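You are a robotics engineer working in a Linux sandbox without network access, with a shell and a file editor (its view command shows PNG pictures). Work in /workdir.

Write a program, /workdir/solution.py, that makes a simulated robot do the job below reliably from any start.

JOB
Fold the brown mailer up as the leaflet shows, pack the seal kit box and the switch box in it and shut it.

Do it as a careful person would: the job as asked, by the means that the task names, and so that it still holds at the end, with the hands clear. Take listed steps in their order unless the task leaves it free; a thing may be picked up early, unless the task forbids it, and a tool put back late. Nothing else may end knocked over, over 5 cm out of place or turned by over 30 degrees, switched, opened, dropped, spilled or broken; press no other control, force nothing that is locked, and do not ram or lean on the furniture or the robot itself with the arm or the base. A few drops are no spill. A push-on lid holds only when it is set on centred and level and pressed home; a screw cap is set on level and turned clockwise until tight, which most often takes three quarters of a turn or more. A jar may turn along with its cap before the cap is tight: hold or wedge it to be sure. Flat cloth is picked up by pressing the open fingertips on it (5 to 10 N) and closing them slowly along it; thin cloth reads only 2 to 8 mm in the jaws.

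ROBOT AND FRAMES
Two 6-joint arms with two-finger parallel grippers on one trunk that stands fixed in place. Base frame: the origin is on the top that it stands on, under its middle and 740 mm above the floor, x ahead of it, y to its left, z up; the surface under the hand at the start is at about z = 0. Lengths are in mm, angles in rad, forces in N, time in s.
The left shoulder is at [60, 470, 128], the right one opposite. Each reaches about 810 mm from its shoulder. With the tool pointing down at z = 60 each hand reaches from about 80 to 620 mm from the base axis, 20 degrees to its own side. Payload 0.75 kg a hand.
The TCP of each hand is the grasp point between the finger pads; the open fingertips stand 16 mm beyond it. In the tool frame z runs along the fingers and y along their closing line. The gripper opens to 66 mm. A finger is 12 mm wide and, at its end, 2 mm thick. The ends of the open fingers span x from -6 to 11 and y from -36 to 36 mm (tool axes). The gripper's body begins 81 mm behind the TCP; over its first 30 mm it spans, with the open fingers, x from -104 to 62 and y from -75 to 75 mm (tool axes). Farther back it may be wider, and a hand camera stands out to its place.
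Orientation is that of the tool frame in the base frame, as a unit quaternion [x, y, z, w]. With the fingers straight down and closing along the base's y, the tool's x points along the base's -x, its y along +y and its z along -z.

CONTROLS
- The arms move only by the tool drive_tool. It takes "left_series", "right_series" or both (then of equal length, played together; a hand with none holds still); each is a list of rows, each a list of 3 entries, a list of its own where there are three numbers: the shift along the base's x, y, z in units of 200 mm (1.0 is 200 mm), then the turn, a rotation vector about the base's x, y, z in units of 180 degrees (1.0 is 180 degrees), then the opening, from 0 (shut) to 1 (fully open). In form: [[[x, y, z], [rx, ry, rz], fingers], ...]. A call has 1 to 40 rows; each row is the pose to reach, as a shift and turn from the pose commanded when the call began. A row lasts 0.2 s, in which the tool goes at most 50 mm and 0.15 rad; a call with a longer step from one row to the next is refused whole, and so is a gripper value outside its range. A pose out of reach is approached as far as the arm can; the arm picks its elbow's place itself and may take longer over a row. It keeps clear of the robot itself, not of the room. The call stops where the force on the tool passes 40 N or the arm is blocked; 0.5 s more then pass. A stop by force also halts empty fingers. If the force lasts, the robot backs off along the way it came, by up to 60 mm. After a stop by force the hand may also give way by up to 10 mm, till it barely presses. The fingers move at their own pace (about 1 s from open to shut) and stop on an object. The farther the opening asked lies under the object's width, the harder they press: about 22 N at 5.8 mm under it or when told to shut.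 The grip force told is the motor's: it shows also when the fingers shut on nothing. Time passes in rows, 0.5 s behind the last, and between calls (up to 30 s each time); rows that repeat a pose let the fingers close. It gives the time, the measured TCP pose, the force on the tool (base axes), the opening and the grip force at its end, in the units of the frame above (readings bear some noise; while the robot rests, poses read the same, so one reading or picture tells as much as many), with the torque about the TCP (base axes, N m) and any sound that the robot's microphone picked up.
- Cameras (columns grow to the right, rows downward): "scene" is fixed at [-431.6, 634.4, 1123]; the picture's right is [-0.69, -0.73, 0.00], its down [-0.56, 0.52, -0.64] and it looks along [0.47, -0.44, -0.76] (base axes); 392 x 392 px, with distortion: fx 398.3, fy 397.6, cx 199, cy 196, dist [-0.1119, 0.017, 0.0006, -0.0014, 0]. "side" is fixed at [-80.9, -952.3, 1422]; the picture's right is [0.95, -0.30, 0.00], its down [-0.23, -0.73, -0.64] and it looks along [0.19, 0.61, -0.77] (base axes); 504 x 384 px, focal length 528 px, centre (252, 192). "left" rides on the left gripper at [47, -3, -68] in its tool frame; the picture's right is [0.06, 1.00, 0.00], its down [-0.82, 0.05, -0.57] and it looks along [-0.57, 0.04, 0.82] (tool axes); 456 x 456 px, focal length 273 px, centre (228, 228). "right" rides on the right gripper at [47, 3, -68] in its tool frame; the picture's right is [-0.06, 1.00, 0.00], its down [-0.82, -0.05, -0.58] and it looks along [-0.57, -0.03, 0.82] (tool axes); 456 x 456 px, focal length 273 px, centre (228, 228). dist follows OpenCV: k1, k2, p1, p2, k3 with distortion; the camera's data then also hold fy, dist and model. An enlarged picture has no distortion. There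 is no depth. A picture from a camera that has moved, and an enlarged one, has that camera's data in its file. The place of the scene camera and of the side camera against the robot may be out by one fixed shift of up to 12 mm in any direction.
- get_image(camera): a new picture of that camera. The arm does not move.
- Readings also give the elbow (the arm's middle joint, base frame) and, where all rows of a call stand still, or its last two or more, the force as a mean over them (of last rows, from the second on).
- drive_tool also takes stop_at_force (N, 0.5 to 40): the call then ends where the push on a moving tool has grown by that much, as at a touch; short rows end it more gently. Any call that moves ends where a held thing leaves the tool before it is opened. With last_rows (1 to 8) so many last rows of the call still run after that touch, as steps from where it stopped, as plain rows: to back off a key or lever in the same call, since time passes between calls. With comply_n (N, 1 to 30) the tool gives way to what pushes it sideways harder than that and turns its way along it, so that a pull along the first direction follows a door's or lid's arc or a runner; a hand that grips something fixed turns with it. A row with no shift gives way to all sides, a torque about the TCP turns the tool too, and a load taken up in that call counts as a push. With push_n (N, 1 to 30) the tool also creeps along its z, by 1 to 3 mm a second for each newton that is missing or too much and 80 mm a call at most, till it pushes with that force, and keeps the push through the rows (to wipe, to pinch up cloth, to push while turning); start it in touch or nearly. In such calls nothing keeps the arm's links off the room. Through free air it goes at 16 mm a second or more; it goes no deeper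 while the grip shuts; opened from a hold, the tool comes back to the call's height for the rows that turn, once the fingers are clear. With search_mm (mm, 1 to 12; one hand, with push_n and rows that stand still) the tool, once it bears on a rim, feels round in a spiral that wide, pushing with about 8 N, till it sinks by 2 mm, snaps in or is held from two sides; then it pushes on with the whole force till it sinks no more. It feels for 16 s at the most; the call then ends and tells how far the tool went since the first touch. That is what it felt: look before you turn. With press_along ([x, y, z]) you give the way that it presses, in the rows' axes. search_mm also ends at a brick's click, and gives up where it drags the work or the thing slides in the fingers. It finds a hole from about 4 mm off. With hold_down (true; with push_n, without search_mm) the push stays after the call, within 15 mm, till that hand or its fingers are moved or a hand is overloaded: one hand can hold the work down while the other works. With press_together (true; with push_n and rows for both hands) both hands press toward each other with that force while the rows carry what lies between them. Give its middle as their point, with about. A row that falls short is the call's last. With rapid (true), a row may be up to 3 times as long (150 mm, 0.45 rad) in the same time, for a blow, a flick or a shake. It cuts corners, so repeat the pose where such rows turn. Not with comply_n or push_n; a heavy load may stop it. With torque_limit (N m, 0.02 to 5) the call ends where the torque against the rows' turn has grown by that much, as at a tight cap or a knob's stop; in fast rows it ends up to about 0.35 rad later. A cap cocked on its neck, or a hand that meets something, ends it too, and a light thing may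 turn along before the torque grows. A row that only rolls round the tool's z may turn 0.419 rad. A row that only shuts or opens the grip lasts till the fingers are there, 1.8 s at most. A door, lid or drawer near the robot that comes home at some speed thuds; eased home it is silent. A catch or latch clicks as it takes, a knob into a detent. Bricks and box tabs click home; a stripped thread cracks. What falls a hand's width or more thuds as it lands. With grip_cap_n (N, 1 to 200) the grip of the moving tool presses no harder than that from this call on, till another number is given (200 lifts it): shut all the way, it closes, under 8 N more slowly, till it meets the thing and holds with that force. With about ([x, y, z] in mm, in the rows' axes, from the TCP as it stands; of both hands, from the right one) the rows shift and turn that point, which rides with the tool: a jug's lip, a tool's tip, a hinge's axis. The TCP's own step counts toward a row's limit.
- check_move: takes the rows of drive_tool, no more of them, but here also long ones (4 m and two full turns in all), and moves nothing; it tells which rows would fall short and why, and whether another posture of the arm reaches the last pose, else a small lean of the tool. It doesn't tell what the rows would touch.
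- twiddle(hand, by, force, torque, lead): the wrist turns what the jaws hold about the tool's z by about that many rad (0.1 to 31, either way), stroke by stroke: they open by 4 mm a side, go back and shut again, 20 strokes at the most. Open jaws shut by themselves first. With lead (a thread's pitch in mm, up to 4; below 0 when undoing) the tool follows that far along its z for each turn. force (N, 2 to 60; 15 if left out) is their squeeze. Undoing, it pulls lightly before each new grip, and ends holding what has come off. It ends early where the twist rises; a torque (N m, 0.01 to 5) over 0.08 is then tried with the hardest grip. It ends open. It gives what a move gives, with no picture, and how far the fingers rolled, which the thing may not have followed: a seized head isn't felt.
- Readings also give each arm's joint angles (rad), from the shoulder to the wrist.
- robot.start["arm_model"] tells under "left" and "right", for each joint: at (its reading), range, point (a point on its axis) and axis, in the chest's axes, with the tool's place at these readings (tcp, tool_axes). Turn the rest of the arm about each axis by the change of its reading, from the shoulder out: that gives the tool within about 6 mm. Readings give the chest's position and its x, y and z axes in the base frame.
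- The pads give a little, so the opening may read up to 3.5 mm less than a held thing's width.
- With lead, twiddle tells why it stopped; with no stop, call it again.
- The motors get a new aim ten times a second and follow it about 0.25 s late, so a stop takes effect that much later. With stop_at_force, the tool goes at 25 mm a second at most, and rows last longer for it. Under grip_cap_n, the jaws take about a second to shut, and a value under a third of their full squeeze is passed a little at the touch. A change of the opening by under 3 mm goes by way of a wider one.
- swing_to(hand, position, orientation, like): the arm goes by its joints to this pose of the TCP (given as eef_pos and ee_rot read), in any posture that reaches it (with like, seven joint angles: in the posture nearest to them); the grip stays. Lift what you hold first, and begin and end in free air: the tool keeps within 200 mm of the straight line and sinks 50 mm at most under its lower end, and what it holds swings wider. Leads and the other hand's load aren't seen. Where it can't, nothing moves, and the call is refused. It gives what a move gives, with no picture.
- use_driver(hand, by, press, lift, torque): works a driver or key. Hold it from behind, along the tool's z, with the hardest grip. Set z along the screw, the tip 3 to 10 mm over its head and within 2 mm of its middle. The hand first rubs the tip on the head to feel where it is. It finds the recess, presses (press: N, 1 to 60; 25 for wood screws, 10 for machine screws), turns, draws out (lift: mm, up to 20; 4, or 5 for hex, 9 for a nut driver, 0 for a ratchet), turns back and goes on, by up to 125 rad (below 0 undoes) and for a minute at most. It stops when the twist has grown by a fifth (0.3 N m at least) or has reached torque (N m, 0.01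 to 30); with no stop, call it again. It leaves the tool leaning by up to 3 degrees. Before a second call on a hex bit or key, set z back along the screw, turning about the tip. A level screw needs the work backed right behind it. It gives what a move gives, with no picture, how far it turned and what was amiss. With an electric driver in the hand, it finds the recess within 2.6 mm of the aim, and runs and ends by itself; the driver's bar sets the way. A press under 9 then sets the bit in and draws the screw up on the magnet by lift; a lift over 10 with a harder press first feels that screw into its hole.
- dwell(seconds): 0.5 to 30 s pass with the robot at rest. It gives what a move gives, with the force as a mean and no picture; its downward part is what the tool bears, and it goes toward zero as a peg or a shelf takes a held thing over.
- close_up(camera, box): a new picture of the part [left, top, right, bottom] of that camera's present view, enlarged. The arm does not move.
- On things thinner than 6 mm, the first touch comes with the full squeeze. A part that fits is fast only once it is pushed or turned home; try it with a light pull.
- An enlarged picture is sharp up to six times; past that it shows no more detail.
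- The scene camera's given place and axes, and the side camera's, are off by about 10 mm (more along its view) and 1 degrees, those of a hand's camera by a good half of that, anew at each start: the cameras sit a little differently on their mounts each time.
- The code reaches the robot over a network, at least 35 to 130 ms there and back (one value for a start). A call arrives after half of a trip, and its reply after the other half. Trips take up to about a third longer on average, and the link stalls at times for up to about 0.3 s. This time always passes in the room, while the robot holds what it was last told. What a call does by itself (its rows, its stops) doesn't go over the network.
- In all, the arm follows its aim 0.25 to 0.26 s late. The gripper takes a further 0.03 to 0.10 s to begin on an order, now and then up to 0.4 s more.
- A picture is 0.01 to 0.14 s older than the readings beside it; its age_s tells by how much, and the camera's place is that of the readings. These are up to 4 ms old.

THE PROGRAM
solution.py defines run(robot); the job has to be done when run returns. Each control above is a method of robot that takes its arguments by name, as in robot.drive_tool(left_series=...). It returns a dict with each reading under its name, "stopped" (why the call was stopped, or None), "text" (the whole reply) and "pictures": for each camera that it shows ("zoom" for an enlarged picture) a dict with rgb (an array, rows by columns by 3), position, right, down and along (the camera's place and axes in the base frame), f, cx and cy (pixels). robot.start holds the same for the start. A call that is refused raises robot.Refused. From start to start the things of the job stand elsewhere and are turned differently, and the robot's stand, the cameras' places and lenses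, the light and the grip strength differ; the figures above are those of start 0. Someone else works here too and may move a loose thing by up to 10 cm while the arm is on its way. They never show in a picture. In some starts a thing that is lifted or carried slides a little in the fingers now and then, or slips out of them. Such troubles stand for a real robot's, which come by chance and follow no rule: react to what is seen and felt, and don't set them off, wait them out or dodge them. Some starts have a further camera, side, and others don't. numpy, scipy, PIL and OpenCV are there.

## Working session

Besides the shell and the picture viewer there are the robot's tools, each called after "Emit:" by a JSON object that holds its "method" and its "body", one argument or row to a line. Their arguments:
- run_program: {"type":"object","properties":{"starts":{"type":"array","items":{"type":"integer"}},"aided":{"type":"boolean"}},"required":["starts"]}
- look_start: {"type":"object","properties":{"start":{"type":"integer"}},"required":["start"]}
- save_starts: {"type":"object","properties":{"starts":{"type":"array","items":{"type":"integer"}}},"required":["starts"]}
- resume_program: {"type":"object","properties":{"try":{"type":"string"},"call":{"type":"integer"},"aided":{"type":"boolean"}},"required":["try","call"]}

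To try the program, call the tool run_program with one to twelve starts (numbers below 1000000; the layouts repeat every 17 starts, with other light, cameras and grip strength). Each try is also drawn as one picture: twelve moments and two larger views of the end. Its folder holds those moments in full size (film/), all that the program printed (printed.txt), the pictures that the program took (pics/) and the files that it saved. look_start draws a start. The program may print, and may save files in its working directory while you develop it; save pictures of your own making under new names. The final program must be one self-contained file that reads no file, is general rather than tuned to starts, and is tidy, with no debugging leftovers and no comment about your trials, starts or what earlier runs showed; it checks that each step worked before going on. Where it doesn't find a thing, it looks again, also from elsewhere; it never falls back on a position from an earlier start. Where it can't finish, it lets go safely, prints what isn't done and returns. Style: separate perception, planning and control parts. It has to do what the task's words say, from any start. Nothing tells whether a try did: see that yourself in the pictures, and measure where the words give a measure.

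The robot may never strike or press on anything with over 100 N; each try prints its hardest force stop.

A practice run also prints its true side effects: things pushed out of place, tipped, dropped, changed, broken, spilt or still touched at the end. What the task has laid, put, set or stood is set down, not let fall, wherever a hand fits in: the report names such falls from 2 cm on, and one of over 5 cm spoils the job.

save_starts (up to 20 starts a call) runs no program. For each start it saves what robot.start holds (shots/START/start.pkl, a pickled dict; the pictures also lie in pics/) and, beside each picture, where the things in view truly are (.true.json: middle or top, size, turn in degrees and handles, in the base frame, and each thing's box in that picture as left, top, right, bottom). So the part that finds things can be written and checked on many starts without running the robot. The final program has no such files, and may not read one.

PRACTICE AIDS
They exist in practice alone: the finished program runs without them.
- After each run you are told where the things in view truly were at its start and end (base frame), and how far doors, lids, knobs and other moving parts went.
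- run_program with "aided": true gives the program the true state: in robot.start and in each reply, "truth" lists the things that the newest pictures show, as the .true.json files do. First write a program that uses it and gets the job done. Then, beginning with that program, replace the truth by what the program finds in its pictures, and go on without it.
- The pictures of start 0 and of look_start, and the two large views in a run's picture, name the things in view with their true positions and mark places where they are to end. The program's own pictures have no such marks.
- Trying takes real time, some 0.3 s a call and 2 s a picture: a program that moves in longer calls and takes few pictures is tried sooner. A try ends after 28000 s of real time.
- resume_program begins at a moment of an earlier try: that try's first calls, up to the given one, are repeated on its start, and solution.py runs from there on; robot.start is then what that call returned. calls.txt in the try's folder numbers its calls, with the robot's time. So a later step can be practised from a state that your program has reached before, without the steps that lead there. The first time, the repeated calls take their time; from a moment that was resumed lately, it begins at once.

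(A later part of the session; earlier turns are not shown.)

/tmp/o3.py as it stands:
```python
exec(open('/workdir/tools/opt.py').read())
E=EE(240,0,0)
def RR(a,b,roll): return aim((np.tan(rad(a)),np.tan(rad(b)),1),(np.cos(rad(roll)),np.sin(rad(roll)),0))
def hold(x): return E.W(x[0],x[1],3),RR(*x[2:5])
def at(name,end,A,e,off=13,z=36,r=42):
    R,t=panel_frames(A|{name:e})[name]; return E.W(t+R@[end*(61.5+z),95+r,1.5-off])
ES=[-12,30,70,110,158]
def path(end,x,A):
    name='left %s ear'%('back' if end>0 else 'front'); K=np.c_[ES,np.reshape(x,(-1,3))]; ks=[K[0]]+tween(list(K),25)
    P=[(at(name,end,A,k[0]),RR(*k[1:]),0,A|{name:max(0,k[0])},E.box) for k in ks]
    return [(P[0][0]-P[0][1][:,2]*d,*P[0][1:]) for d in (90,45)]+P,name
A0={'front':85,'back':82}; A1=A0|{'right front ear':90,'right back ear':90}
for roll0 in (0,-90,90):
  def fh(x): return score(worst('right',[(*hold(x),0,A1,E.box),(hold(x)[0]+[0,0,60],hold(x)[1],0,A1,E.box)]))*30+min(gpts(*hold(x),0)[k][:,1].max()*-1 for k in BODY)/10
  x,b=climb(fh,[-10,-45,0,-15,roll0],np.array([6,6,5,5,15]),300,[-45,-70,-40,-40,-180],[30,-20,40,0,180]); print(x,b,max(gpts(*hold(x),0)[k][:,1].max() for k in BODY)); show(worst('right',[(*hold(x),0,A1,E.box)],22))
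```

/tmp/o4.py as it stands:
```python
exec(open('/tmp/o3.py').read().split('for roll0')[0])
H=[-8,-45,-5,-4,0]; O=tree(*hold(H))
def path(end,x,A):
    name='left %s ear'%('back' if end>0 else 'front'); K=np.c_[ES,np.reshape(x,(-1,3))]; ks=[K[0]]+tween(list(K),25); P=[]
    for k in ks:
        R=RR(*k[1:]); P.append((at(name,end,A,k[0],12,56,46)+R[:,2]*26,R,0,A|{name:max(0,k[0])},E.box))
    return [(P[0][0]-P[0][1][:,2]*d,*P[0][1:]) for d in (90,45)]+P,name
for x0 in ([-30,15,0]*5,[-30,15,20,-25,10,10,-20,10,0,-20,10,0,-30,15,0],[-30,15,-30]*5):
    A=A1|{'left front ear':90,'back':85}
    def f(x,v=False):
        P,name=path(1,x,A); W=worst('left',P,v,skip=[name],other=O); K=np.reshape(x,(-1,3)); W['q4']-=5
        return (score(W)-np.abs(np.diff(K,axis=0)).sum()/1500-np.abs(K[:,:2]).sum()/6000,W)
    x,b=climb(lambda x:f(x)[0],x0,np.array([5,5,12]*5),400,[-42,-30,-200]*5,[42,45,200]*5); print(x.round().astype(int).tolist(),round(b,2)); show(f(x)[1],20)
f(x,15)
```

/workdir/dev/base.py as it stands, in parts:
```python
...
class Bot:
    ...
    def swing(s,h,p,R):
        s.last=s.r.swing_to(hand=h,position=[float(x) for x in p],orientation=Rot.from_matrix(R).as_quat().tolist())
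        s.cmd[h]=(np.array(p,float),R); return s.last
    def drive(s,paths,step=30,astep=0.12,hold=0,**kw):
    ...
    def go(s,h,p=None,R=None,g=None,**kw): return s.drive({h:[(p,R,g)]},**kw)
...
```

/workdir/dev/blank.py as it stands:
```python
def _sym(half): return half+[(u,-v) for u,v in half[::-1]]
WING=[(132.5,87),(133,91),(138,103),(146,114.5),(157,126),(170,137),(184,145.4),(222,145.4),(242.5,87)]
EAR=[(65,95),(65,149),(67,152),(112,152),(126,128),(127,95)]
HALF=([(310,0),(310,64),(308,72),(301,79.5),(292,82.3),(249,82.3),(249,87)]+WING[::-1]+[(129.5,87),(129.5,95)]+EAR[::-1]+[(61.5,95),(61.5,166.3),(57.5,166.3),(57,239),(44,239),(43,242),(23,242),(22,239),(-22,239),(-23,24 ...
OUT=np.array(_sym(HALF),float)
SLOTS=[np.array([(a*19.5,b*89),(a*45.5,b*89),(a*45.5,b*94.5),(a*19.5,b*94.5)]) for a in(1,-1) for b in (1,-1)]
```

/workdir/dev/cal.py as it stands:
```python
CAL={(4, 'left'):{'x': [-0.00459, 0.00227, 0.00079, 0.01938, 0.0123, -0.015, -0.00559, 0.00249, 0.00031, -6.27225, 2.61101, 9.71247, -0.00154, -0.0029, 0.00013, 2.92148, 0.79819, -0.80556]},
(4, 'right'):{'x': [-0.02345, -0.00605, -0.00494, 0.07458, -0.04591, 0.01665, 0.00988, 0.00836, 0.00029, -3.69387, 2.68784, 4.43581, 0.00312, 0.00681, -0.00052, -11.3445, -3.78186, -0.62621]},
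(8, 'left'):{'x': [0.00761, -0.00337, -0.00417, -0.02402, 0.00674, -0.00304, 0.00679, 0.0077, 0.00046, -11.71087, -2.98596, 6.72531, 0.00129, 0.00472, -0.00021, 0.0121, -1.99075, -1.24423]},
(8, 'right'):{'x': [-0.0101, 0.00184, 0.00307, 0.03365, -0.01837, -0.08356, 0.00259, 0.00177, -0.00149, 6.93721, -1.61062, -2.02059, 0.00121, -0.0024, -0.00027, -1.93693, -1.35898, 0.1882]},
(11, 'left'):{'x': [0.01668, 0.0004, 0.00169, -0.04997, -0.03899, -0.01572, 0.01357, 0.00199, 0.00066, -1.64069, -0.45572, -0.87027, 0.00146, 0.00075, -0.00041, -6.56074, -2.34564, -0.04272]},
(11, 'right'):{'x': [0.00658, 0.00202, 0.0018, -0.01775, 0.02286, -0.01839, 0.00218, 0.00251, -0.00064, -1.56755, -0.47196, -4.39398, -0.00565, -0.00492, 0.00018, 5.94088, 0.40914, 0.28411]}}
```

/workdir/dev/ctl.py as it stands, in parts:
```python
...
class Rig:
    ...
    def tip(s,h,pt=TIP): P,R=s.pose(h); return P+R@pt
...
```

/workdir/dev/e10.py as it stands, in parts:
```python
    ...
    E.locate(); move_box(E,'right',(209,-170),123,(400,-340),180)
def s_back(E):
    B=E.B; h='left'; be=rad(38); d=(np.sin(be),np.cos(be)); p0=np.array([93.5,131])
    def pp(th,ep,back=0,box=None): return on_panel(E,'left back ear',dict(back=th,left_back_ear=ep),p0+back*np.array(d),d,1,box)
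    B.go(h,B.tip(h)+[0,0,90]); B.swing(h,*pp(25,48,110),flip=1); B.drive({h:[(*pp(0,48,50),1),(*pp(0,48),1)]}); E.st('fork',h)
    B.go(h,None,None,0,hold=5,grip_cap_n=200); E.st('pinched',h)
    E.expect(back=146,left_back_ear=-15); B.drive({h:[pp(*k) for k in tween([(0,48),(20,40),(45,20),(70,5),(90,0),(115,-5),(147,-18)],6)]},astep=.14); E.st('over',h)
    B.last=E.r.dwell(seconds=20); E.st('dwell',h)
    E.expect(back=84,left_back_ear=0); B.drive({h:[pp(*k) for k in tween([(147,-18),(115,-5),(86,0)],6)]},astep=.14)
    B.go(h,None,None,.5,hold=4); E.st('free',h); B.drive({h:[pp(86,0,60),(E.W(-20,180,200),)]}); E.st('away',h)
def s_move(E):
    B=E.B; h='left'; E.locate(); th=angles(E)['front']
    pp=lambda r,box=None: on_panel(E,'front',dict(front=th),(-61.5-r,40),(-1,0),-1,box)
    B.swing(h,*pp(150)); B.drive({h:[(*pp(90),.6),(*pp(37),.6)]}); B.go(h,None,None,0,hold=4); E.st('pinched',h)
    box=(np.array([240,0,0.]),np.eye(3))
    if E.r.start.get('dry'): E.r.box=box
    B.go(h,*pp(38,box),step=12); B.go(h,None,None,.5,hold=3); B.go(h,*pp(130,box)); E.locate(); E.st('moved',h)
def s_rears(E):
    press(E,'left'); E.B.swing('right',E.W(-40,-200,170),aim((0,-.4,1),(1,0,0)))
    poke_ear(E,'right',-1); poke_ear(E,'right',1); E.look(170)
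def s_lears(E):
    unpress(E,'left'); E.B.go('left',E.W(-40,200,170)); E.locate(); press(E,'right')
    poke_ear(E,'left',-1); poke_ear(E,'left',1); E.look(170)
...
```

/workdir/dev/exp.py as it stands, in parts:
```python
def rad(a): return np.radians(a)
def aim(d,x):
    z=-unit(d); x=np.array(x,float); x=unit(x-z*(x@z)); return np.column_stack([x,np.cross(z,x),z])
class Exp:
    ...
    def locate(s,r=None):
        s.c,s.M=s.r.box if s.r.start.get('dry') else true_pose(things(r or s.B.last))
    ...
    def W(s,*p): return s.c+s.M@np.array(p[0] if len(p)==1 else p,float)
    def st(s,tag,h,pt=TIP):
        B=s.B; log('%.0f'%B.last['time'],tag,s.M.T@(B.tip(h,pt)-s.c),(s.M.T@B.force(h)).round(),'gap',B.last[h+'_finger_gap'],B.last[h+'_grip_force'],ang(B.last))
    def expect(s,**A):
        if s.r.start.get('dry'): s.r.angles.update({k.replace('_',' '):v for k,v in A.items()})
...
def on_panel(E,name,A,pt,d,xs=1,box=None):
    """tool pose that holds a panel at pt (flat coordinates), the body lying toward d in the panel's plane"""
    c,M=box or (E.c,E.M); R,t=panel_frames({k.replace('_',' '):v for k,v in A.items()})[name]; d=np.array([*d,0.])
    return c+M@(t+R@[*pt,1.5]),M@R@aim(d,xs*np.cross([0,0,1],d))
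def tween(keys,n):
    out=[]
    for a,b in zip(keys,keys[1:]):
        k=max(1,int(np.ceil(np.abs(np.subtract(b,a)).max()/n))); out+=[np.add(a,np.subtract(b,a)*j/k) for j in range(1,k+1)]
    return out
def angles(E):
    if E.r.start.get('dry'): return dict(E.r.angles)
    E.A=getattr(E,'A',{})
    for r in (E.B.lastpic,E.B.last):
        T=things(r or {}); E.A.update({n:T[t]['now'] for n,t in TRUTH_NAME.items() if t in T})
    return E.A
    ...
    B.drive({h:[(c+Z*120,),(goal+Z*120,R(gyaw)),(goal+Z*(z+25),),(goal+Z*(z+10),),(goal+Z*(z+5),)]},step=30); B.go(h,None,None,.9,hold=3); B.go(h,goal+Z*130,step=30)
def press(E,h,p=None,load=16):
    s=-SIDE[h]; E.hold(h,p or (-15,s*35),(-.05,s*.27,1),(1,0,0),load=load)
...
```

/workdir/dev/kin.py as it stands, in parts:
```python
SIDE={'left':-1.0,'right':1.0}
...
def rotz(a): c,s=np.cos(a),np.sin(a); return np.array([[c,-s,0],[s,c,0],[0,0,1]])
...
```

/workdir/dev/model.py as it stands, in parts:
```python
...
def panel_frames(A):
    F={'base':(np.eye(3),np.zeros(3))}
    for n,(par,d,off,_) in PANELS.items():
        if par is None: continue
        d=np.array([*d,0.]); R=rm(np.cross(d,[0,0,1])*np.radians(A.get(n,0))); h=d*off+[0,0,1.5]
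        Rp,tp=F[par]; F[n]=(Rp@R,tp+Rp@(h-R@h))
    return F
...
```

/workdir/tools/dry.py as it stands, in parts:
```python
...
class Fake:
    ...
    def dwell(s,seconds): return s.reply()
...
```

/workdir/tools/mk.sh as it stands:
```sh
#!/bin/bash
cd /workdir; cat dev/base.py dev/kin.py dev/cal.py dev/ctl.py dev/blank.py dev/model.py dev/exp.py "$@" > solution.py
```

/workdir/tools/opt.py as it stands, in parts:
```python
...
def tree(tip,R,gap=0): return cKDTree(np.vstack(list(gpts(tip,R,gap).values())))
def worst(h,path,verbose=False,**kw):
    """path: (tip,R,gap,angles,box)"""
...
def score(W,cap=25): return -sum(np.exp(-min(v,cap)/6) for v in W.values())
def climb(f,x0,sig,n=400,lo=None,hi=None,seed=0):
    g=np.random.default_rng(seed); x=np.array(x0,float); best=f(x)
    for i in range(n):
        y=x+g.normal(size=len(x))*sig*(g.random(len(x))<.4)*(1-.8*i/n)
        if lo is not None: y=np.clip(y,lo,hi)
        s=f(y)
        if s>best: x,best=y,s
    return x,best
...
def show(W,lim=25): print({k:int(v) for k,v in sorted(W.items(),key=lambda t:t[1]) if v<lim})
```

```bash
cd /workdir; cat > /tmp/o5.py <<'EOF'
exec(open('/tmp/o4.py').read().split('for x0')[0])
import sys
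yc,xc=float(sys.argv[1]),float(sys.argv[2]); E=EE(xc,yc,float(sys.argv[3]))
H=[0,-112,0,-10,0]; O=tree(*hold(H))
for x0 in ([1,45,72,3,40,64,-7,25,90,-21,10,110,-32,10,100],[-5,40,60,-15,25,45,-20,10,30,-25,5,20,-30,0,10]):
    A=A1|{'left front ear':90,'back':84}
    def f(x,v=False):
        P,name=path(1,x,A); W=worst('left',P,v,skip=[name],other=O); K=np.reshape(x,(-1,3)); W['q4']-=5
        for k in W:
            if k.startswith(('left wing','lid','tuck','left front ear')): W[k]+=5
        return (score(W)-np.abs(np.diff(K,axis=0)).sum()/1000-np.abs(K[:,:2]).sum()/6000,W)
    x,b=climb(lambda x:f(x)[0],x0,np.array([5,5,12]*5),600,[-42,-30,-200]*5,[42,55,200]*5); print(sys.argv[1:],x.round().astype(int).tolist(),round(b,2)); show(f(x)[1],20)
EOF
python /tmp/o5.py 0 240 0 & python /tmp/o5.py -60 240 0; wait
```

```text
['0', '240', '0'] [8, 48, 55, 6, 47, 60, -7, 26, 95, -17, 9, 111, -26, 22, 114] -2.35
{'left wing.rail': 2, 'lid.rail': 6, 'back.finger': 9, 'left wing.finger': 10, 'q4': 11, 'left wing.d405': 12, 'left front ear.finger': 15, 'joint': 16}
['0', '240', '0'] [-7, 45, 60, -4, 31, 32, -26, 8, 41, -24, 6, 39, -31, 3, 41] -2.51
{'left wing.rail': 3, 'back.finger': 5, 'hands': 10, 'front.d405': 10, 'left wing.d405': 11, 'left front ear.finger': 11, 'q4': 11, 'left wing.cam': 12, 'lid.cam': 14, 'joint': 16, 'left front ear.rail': 19}
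['-60', '240', '0'] [4, 47, 48, 1, 36, 39, -9, 20, 82, -26, 12, 96, -28, 26, 120] -2.05
{'left wing.rail': 2, 'back.finger': 8, 'lid.rail': 11, 'q4': 12, 'left front ear.finger': 14, 'left wing.finger': 15, 'left front ear.cam': 15, 'joint': 16, 'front.rail': 17, 'tuck.d405': 19}
['-60', '240', '0'] [6, 50, 56, 0, 32, 30, -18, 17, 51, -22, 22, 60, -32, 10, 36] -2.38
{'left wing.rail': 3, 'back.finger': 4, 'front.rail': 11, 'left wing.cam': 11, 'q4': 13, 'lid.cam': 13, 'left front ear.rail': 14, 'left front ear.finger': 15, 'left wing.d405': 15, 'joint': 18}
```

```bash
cd /workdir; python - <<'EOF'
s=open('dev/exp.py').read()
s=s[:s.index('def press(E')]+'''def lean(a,b,roll,s=1): return aim((np.tan(rad(a)),s*np.tan(rad(b)),1),(np.cos(rad(roll)),s*np.sin(rad(roll)),0))
def press(E,h,p,ln,load=18):
    B=E.B; s=-SIDE[h]; R=E.M@lean(*ln,s); p=E.W(p[0],s*p[1],p[2]); Z=np.array([0,0,1.])
    B.swing(h,p+Z*130,R); B.drive({h:[(p+Z*100,R,0),(p+Z*15,),(p+Z*6,),(p+Z*1,)]},step=30)
    B.A[h].load=np.array([0,0,-load]); B.go(h); E.st('hold',h)
def unpress(E,h):
    B=E.B; B.A[h].load=np.zeros(3); B.drive({h:[(B.tip(h)+[0,0,25],),(B.tip(h)+[0,0,130],)]},step=30)
EARKEYS={1:[(-14,-3,48,58),(30,-4,33,42),(70,-22,10,40),(110,-25,6,40),(158,-31,4,42)],-1:[(-14,0,6,20),(70,0,10,20),(158,5,16,20)]}
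def poke_ear(E,h,end):
    """end: +1 back ear, -1 front ear"""
    B=E.B; s=-SIDE[h]; side='left' if s>0 else 'right'; wall='back' if end>0 else 'front'; name='%s %s ear'%(side,wall); A=dict(angles(E)); K=EARKEYS[end]
    def at(k,back=0):
        R,t=panel_frames(A|{name:k[0]})[name]; T=E.M@lean(*k[1:],s); return E.W(t+R@[end*(61.5+56),s*(95+46),1.5-12])+T[:,2]*(26-back),T,0
    B.drive({h:[(at(K[0],110)[0]+[0,0,20],*at(K[0])[1:]),at(K[0],50),at(K[0])]},step=30); E.st('behind',h)
    for a,b in zip(K,K[1:]):
        E.expect(**{name:b[0]}); B.drive({h:[at(k) for k in tween([a,b],12)]},astep=.14); E.st('ear%d'%b[0],h)
    B.last=E.r.dwell(seconds=2); E.expect(**{name:90}); end_=(80,*K[-2][1:])
    B.drive({h:[at(k) for k in tween([K[-1],end_],16)]+[at(end_,90)]},astep=.14,step=30); E.st('off',h)
'''
open('dev/exp.py','w').write(s)
s=open('dev/e10.py').read()
a=s.index('def s_back'); b=s.index('def s_move')
s=s[:a]+'''def s_back(E):
    B=E.B; h='left'; be=rad(41); d=(np.sin(be),np.cos(be)); p0=np.array([61.5+36,95+40])
    def pp(th,ep,back=0,box=None): return on_panel(E,'left back ear',dict(back=th,left_back_ear=ep),p0+back*np.array(d),d,-1,box)
    B.go(h,B.tip(h)+[0,0,40]); B.swing(h,*pp(10,60,100)); B.drive({h:[(*pp(0,46,50),1),(*pp(0,46),1)]}); E.st('fork',h)
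    B.go(h,None,None,0,hold=5,grip_cap_n=200); E.st('pinched',h)
    E.expect(back=90,left_back_ear=0); B.drive({h:[pp(*k) for k in tween([(0,46),(45,30),(90,2)],6)]},astep=.14); E.st('up',h)
    box=(np.array([230,25,0.]),rotz(rad(-12))); up=lambda p:(p[0]+[0,0,25],p[1]); here=pp(90,2); E.c,E.M=box
    if E.r.start.get('dry'): E.r.box=box
    B.drive({h:[up(here),up(pp(90,2)),pp(90,2)]},step=12); E.st('moved',h)
    E.expect(back=146,left_back_ear=-15); B.drive({h:[pp(*k) for k in tween([(90,2),(147,-19)],6)]},astep=.14); E.st('over',h)
    B.last=E.r.dwell(seconds=20); E.st('dwell',h)
    E.expect(back=84,left_back_ear=0); B.drive({h:[pp(*k) for k in tween([(147,-19),(86,0)],6)]},astep=.14)
    B.go(h,None,None,.5,hold=4); E.st('free',h); B.drive({h:[pp(86,0,90)]}); E.st('away',h)
'''+s[b:]
s=s.replace("press(E,'left'); E.B.swing('right',E.W(-40,-200,170),aim((0,-.4,1),(1,0,0)))","press(E,'left',(0,112,3),(0,10,0)); E.B.swing('right',E.W(-70,-170,170),lean(0,6,20,-1))")
s=s.replace("E.B.go('left',E.W(-40,200,170)); E.locate(); press(E,'right')","E.B.go('left',E.W(-50,170,170)); E.locate(); press(E,'right',(0,116,3),(0,14,0))")
open('dev/e10.py','w').write(s)
EOF
tools/mk.sh dev/e10.py; python tools/dry.py 4 | cut -c1-190 | awk '{split($0,a,"marg "); m=a[2]+0; if ($0~/:|UNRE/ || m<0.3) print}'
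```

```text
93 swing  l q=[0.2 0.1 1.9 0.5 1.6 3.1] marg -0.02 |q4| 1.60 step 0.00 
94 drive7  l q=[0.2 0.4 2.1 0.7 1.4 2.7] marg -0.02 |q4| 1.43 step 0.09 
95 drive6  l q=[0.2 0.4 2.1 0.7 1.4 2.7] marg 0.35 |q4| 1.43 step 0.00 left back ear:11(l.finger)
96 drive16  l q=[ 0.2 -0.2  2.8  1.3  0.8  0.7] marg 0.32 |q4| 0.84 step 0.16 left wing:7(l.cam)
97 drive20  l q=[0.5 0.2 2.2 1.2 0.8 1. ] marg 0.32 |q4| 0.82 step 0.08 left wing:6(l.cam)
98 drive10  l q=[ 0.7  0.1  2.5  2.3  0.6 -0.8] marg 0.57 |q4| 0.57 step 0.23 left wing:9(l.cam)
99 drive11  l q=[0.5 0.3 2.1 1.1 0.9 1.1] marg 0.57 |q4| 0.57 step 0.24 left wing:6(l.cam)
100 drive5  l q=[0.5 0.3 2.1 1.1 0.9 1.1] marg 0.93 |q4| 0.92 step 0.00 left wing:6(l.cam)
104 drive5  l q=[ 1.3  0.3  1.8 -0.1  1.  -0.4] marg 0.94 |q4| 1.01 step 0.00 front:3(l.finger)
105 drive4  l q=[ 1.4  0.4  1.6 -0.1  1.1 -0.2] marg 0.83 |q4| 1.01 step 0.06 front:10(l.finger)
109 drive6  l q=[ 1.1  0.2  2.   0.1  0.7 -2.1] marg 0.91 |q4| 0.73 step 0.10 left wing:5(l.cam)
110 drive1  l q=[ 1.1  0.3  2.   0.1  0.7 -2.1] marg 0.91 |q4| 0.73 step 0.02 left wing:6(l.cam) left back ear:7(l.cam)
112 drive7  r q=[ 1.3  0.1  2.1 -0.   0.9 -1.6] marg 0.85 |q4| 0.89 step 0.09 right front ear:3(r.finger)
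113 drive7  r q=[ 1.1  0.2  2.   0.   0.9 -1.8] marg 1.00 |q4| 0.87 step 0.04 right front ear:9(r.finger)
114 drive8  r q=[ 1.2  0.3  1.8  0.2  0.9 -1.8] marg 0.92 |q4| 0.86 step 0.03 front:10(r.finger) right front ear:7(r.finger)
116 drive14  r q=[ 0.7  0.3  2.1  1.3  0.7 -2.9] marg 0.20 |q4| 0.67 step 0.12 right wing:4(r.d405) right back ear:5(r.finger)
117 drive4  r q=[ 0.8  0.1  2.1  0.7  0.5 -2.3] marg 0.20 |q4| 0.55 step 0.18 right wing:0(r.finger)
118 drive4  r q=[ 1.2  0.2  2.  -0.5  0.7 -1. ] marg 0.72 |q4| 0.50 step 0.42 right wing:10(r.cam) right back ear:11(r.finger)
119 drive4  r q=[ 1.3  0.3  1.9 -0.6  0.9 -0.8] marg 0.94 |q4| 0.72 step 0.04 right back ear:10(r.finger)
120 drive4  r q=[ 1.3  0.4  1.7 -0.7  0.9 -0.7] marg 0.81 |q4| 0.86 step 0.04 hands:23(r.d405) lid:9(r.cam) right wing:9(r.cam)
125 drive6  r q=[ 1.   0.2  2.   0.1  0.7 -2.3] marg 0.77 |q4| 0.72 step 0.11 right wing:5(r.cam) right back ear:10(r.finger) right front ear:10(r.finger)
126 drive1  r q=[ 1.   0.3  2.   0.1  0.7 -2.3] marg 0.77 |q4| 0.72 step 0.02 right wing:8(r.cam)
127 drive9  l q=[ 1.3  0.1  2.1  0.   0.8 -1.5] marg 0.93 |q4| 0.82 step 0.14 left front ear:3(l.finger)
128 drive7  l q=[ 1.1  0.1  2.   0.1  0.8 -1.7] marg 0.98 |q4| 0.80 step 0.04 left front ear:9(l.finger)
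129 drive8  l q=[ 1.2  0.3  1.8  0.2  0.8 -1.8] marg 0.95 |q4| 0.79 step 0.03 front:10(l.finger) left front ear:7(l.finger)
131 drive14  l q=[ 0.7  0.2  2.2  1.4  0.6 -2.8] marg 0.21 |q4| 0.60 step 0.12 left wing:6(l.d405) left back ear:5(l.finger)
132 drive4  l q=[ 0.8  0.1  2.2  0.8  0.5 -2.3] marg 0.21 |q4| 0.48 step 0.19 left wing:0(l.finger)
133 drive4  l q=[ 1.2  0.2  2.  -0.5  0.7 -0.9] marg 0.75 |q4| 0.43 step 0.43 left wing:11(l.rail)
134 drive4  l q=[ 1.3  0.3  1.9 -0.6  0.8 -0.8] marg 0.96 |q4| 0.67 step 0.04 left back ear:9(l.finger)
135 drive4  l q=[ 1.3  0.4  1.7 -0.7  0.9 -0.6] marg 0.84 |q4| 0.80 step 0.04 hands:33(l.d405) lid:10(l.cam) left wing:9(l.cam)
```

```bash
cd /workdir; sed -i 's/pp(10,60,100)/pp(12,46,100)/; s/(0,112,3),(0,10,0)/(-10,112,3),(-3,10,0)/; s/(0,116,3),(0,14,0)/(-10,116,3),(-3,14,0)/' dev/e10.py; tools/mk.sh dev/e10.py; python tools/dry.py 4 | cut -c1-190 | awk '{split($0,a,"marg "); m=a[2]+0; if ($0~/UNRE/ || m<0.2) print}'
```

```text
(no output)
```

Emit:
{"method": "resume_program", "body": {
  "try": "019_start4",
  "call": 85,
  "aided": true
}}

```text
start 4: the program crashed; ended at 304 s after 35 calls; force stops 0; side effects: sp box left side is still touched; picture: runs/020_start4/film.png
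truly, at the start (base frame, mm): brown mailer middle [162.0, 155.0, 2.0], turned -86.0 degrees; seal kit box middle [463.0, -213.0, 10.0], turned 146.0 degrees; brown mailer inside top [166.0, 155.0, 3.0], turned -86.0 degrees; switch box middle [209.0, -170.0, 11.0], turned -57.0 degrees; brown mailer lid middle [351.0, 169.0, 2.0], turned to -0.0 degrees (shut 90.0, open 0.0); brown mailer tuck flap middle [441.0, 176.0, 2.0], turned to -0.0 degrees (shut 90.0, open 0.0); brown mailer right lid wing middle [360.0, 57.0, 2.0], turned to 0.0 degrees (shut 90.0, open 0.0); mailer leaflet middle [592.0, 127.0, 133.0], turned -91.0 degrees; brown mailer left lid wing middle [343.0, 281.0, 2.0], turned to 0.0 degrees (shut 90.0, open 0.0); brown mailer back wall middle [257.0, 162.0, 2.0], turned to -0.0 degrees (shut 90.0, open 0.0); brown mailer right back ear middle [265.0, 40.0, 2.0], turned to 0.0 degrees (shut 90.0, open 0.0); brown mailer left back ear middle [247.0, 284.0, 2.0], turned to 0.0 degrees (shut 90.0, open 0.0); brown mailer right inner wall middle [177.0, -51.0, 2.0], turned to 0.0 degrees (shut 90.0, open 0.0); brown mailer right wall top middle [175.0, -15.0, 2.0], turned to 0.0 degrees (shut 90.0, open 0.0); brown mailer right outer wall middle [172.0, 23.0, 2.0], turned to 0.0 degrees (shut 90.0, open 0.0); brown mailer left outer wall middle [152.0, 287.0, 2.0], turned to 0.0 degrees (shut 90.0, open 0.0)
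truly, at the end (base frame, mm): brown mailer middle [261.0, 7.0, 2.0], turned -81.0 degrees; seal kit box middle [463.0, -213.0, 10.0], turned 146.0 degrees; brown mailer inside top [265.0, 8.0, 3.0], turned -81.0 degrees; switch box middle [399.0, -341.0, 11.0], turned 0.0 degrees; brown mailer left outer wall middle [240.0, 138.0, 2.0], turned to -0.0 degrees (shut 90.0, open 0.0); brown mailer right back ear middle [361.0, -101.0, 27.0], turned to -1.3 degrees (shut 90.0, open 0.0); brown mailer left front ear middle [177.0, 118.0, 34.0], turned to -1.4 degrees (shut 90.0, open 0.0); brown mailer left wall top middle [234.0, 175.0, 2.0], turned to 0.9 degrees (shut 90.0, open 0.0); brown mailer right outer wall middle [282.0, -124.0, 2.0], turned to 0.0 degrees (shut 90.0, open 0.0); brown mailer right wall top middle [288.0, -161.0, 2.0], turned to 1.1 degrees (shut 90.0, open 0.0); brown mailer right inner wall middle [294.0, -197.0, 3.0], turned to 1.1 degrees (shut 90.0, open 0.0); brown mailer left back ear middle [315.0, 139.0, 32.0], turned to 16.8 degrees (shut 90.0, open 0.0); brown mailer left inner wall middle [228.0, 211.0, 3.0], turned to 1.0 degrees (shut 90.0, open 0.0); brown mailer right front ear middle [219.0, -124.0, 34.0], turned to 4.6 degrees (shut 90.0, open 0.0); brown mailer right lid wing middle [415.0, -82.0, 105.0], turned to 0.4 degrees (shut 90.0, open 0.0); brown mailer front wall middle [197.0, -3.0, 35.0], turned to 85.2 degrees (shut 90.0, open 0.0)
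truly, parts that move: brown mailer lid turns from 90 (shut) to 0 (open) degrees: -0 at the start, -0.1 to 0.1 on the way, -0 at the end; brown mailer tuck flap turns from 90 (shut) to 0 (open) degrees: -0 at the start, -0 to -0 on the way, 0 at the end; brown mailer right lid wing turns from 90 (shut) to 0 (open) degrees: 0 at the start, 0 to 0.4 on the way, 0.4 at the end; brown mailer left lid wing turns from 90 (shut) to 0 (open) degrees: 0 at the start, 0 to 0.2 on the way, 0.2 at the end; brown mailer back wall turns from 90 (shut) to 0 (open) degrees: -0 at the start, -0 to 112.1 on the way, 54.4 at the end; brown mailer right back ear turns from 90 (shut) to 0 (open) degrees: 0 at the start, -6.3 to 0.4 on the way, -1.3 at the end; brown mailer left back ear turns from 90 (shut) to 0 (open) degrees: 0 at the start, 0 to 54 on the way, 16.8 at the end; brown mailer right inner wall turns from 90 (shut) to 0 (open) degrees: 0 at the start, 0 to 1.4 on the way, 1.1 at the end
Traceback (most recent call last):
  File "solution.py", line 392, in run
    def run(robot): staged(robot,4,[s_park,s_back,s_move,s_rears,s_lears,s_end],('019_start4','s_back_'))
                    ~~~~~~^^^^^^^^^^^^^^^^^^^^^^^^^^^^^^^^^^^^^^^^^^^^^^^^^^^^^^^^^^^^^^^^^^^^^^^^^^^^^^^
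  File "solution.py", line 318, in staged
    log('#### %s at call %d'%(f.__name__,R.n)); f(E)
                                                ~^^^
  File "solution.py", line 387, in s_rears
    poke_ear(E,'right',-1); poke_ear(E,'right',1); E.look(170)
                            ~~~~~~~~^^^^^^^^^^^^^
  File "solution.py", line 360, in poke_ear
    E.expect(**{name:b[0]}); B.drive({h:[at(k) for k in tween([a,b],12)]},astep=.14); E.st('ear%d'%b[0],h)
                             ~~~~~~~^^^^^^^^^^^^^^^^^^^^^^^^^^^^^^^^^^^^^^^^^^^^^^^^
  File "solution.py", line 164, in drive
    s.last=s.r.drive_tool(**args,**kw)
           ~~~~~~~~~~~~~~^^^^^^^^^^^^^
  File "solution.py", line 305, in call
    def call(**kw): s.n+=1; return f(**kw)
                                   ~^^^^^^
Refused: row 3 steps farther than a row can; nothing moved
```

```bash
cd /workdir; cat runs/020*/log.txt | sed -E 's/ [a-z]{2,3}=-?0\.[0-9]//g'
```

```text
#### s_park at call 85
213 box [  15.1 -316.2    3.5] [ 1. -0.  6.] gap 44.4 13.5 M[179, 145, 2] -87 t0 fw=85 lbe=24 lfe=-1
#### s_back at call 91
228 fork [ 97.8 123.   30.5] [ 2. -0.  2.] gap 65.7 0.0 M[179, 145, 2] -87 t0 fw=85 lbe=24 lfe=-1
231 pinched [ 96.6 121.   30.6] [-0. -0.  5.] gap 2.3 28.2 M[178, 139, 2] -87 t0 fw=85 lbe=43 lfe=-1
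234 up [ 68.6 132.   40.6] [ 4. -0.  0.] gap 2.3 28.3 M[180, 140, 2] -86 t1 bw=52 fw=85 lbe=22 lfe=-1
238 moved [ 70.  135.3  41.1] [2. 2. 3.] gap 1.9 28.3 M[230, 26, 2] -102 t0 bw=53 fw=85 lbe=24 lfe=-1
241 over [ 49.6 130.3  37.6] [ 3. -0. -1.] gap 1.9 27.8 M[231, 19, 4] -105 t1 bw=112 fw=84 lbe=8.9 lfe=-1 low=-2.2
262 dwell [ 48.  131.2  38.4] [ 1. -1. -2.] gap 2.1 27.7 M[230, 20, 5] -104 t2 bw=112 fw=84 lbe=8.9 lfe=-1 low=-2.2
267 free [ 75.2 135.5  40.7] [-1. -1. -1.] gap 33.2 0.0 M[272, -4, 2] -84 t0 bw=55 fw=84 lbe=17 lfe=-1 liw=1.1 lwt=1
269 away [ 79.3 203.1  99.5] [-0.  0. -3.] gap 33.2 0.1 M[272, -4, 2] -84 t0 bw=55 lbe=17 lfe=-1 liw=1.1 lwt=1
#### s_move at call 102
275 pinched [-63.3  40.2  38.1] [-2.  1.  5.] gap 2.0 28.0 M[273, -4, 2] -84 t0 bw=54 fw=85 lbe=17 lfe=-1 liw=1.1 lwt=1 rfe=-1
280 moved [-74.5  39.6 132.4] [ 0. -0. -3.] gap 32.9 0.1 M[241, 0, 2] -90 t0 bw=54 fw=83 lbe=17 lfe=-1 liw=1 lwt=1 rfe=-1
#### s_rears at call 108
285 hold [ -9.4 114.2   1.9] [ 3. -5. 10.] gap 0.2 21.9 M[241, 0, 2] -90 t0 bw=54 fw=83 lbe=17 lfe=-1 liw=1 lwt=1 rfe=-1
290 behind [ -91.3 -134.3   28.3] [ 1. -0.  2.] gap 14.7 0.1 M[241, 0, 2] -90 t0 bw=54 fw=84 lbe=17 liw=1 lwt=1
292 ear70 [ -32.5 -119.1   34.9] [-5. -8.  3.] gap 0.0 20.8 M[251, 3, 3] -86 t1 bw=54 fw=109 lbe=17 lfe=-1 liw=1 low=1.1 lwt=1 rfe=16 riw=1.4 row=-4.1 rwt=1.6
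294 ear158 [-41.8 -49.5  35.8] [-1. -5.  0.] gap 0.0 21.1 M[261, 7, 2] -81 t0 bw=54 fw=100 lbe=17 lfe=-1.4 liw=1 rfe=4.6 rwt=1.2
299 off [ -23.5 -125.7  126.1] [ 0.  0. -3.] gap 0.0 20.7 M[261, 7, 2] -81 t0 bw=54 fw=85 lbe=17 lfe=-1.4 liw=1 rfe=4.6 riw=1.2 rwt=1.1
302 behind [ 111.7 -118.1   17. ] [-3. -3.  2.] gap 0.0 20.5 M[261, 7, 2] -81 t0 fw=85 lbe=17 lfe=-1.4 liw=1 rbe=-6.3 rfe=4.6 riw=1.1 rwt=1.1
304 ear30 [  87.  -125.5   35.4] [ 1.  0. -3.] gap 0.0 20.6 M[261, 7, 2] -81 t0 fw=85 lbe=17 lfe=-1.4 liw=1 rbe=-1.3 rfe=4.6 riw=1.1 rwt=1.1
```

```bash
cd /workdir; ls; ls dev tools runs; wc -l dev/*.py tools/*.py; cat tools/mk.sh
```

```text
cal.pkl
dev
fits.pkl
pics
runs
shots
solution.py
start0
tools
view
dev:
base.py
blank.py
cal.py
ctl.py
e1.py
e10.py
e2.py
e3.py
e4.py
e5.py
e6.py
e7.py
e8.py
e9.py
exp.py
kin.py
model.py

runs:
002_start4
003_start4
004_start4
005_start11
005_start4
005_start8
006_start11
006_start4
007_start4
008_start11
009_start11
010_start11
010_start4
011_start11
012_start11
013_start8
014_start8
015_start8
016_start8
017_start8
018_start4
019_start4
020_start4

tools:
dry.py
kfit.py
layouts.py
lib.py
mk.sh
mont.py
opt.py
pnp.py
show.py
summ.py
t1.py
t2.py
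t3.py
t4.py
t5.py
t6.py
   66 dev/base.py
    6 dev/blank.py
    6 dev/cal.py
   99 dev/ctl.py
   14 dev/e1.py
   30 dev/e10.py
   34 dev/e2.py
   17 dev/e3.py
   26 dev/e4.py
   24 dev/e5.py
   27 dev/e6.py
   24 dev/e7.py
   18 dev/e8.py
   20 dev/e9.py
  117 dev/exp.py
   27 dev/kin.py
   41 dev/model.py
   88 tools/dry.py
   46 tools/kfit.py
   22 tools/layouts.py
   22 tools/lib.py
   18 tools/mont.py
   58 tools/opt.py
   88 tools/pnp.py
   16 tools/show.py
   10 tools/summ.py
    4 tools/t1.py
   15 tools/t2.py
   13 tools/t3.py
   25 tools/t4.py
   21 tools/t5.py
    7 tools/t6.py
 1049 total
#!/bin/bash
cd /workdir; cat dev/base.py dev/kin.py dev/cal.py dev/ctl.py dev/blank.py dev/model.py dev/exp.py "$@" > solution.py
```

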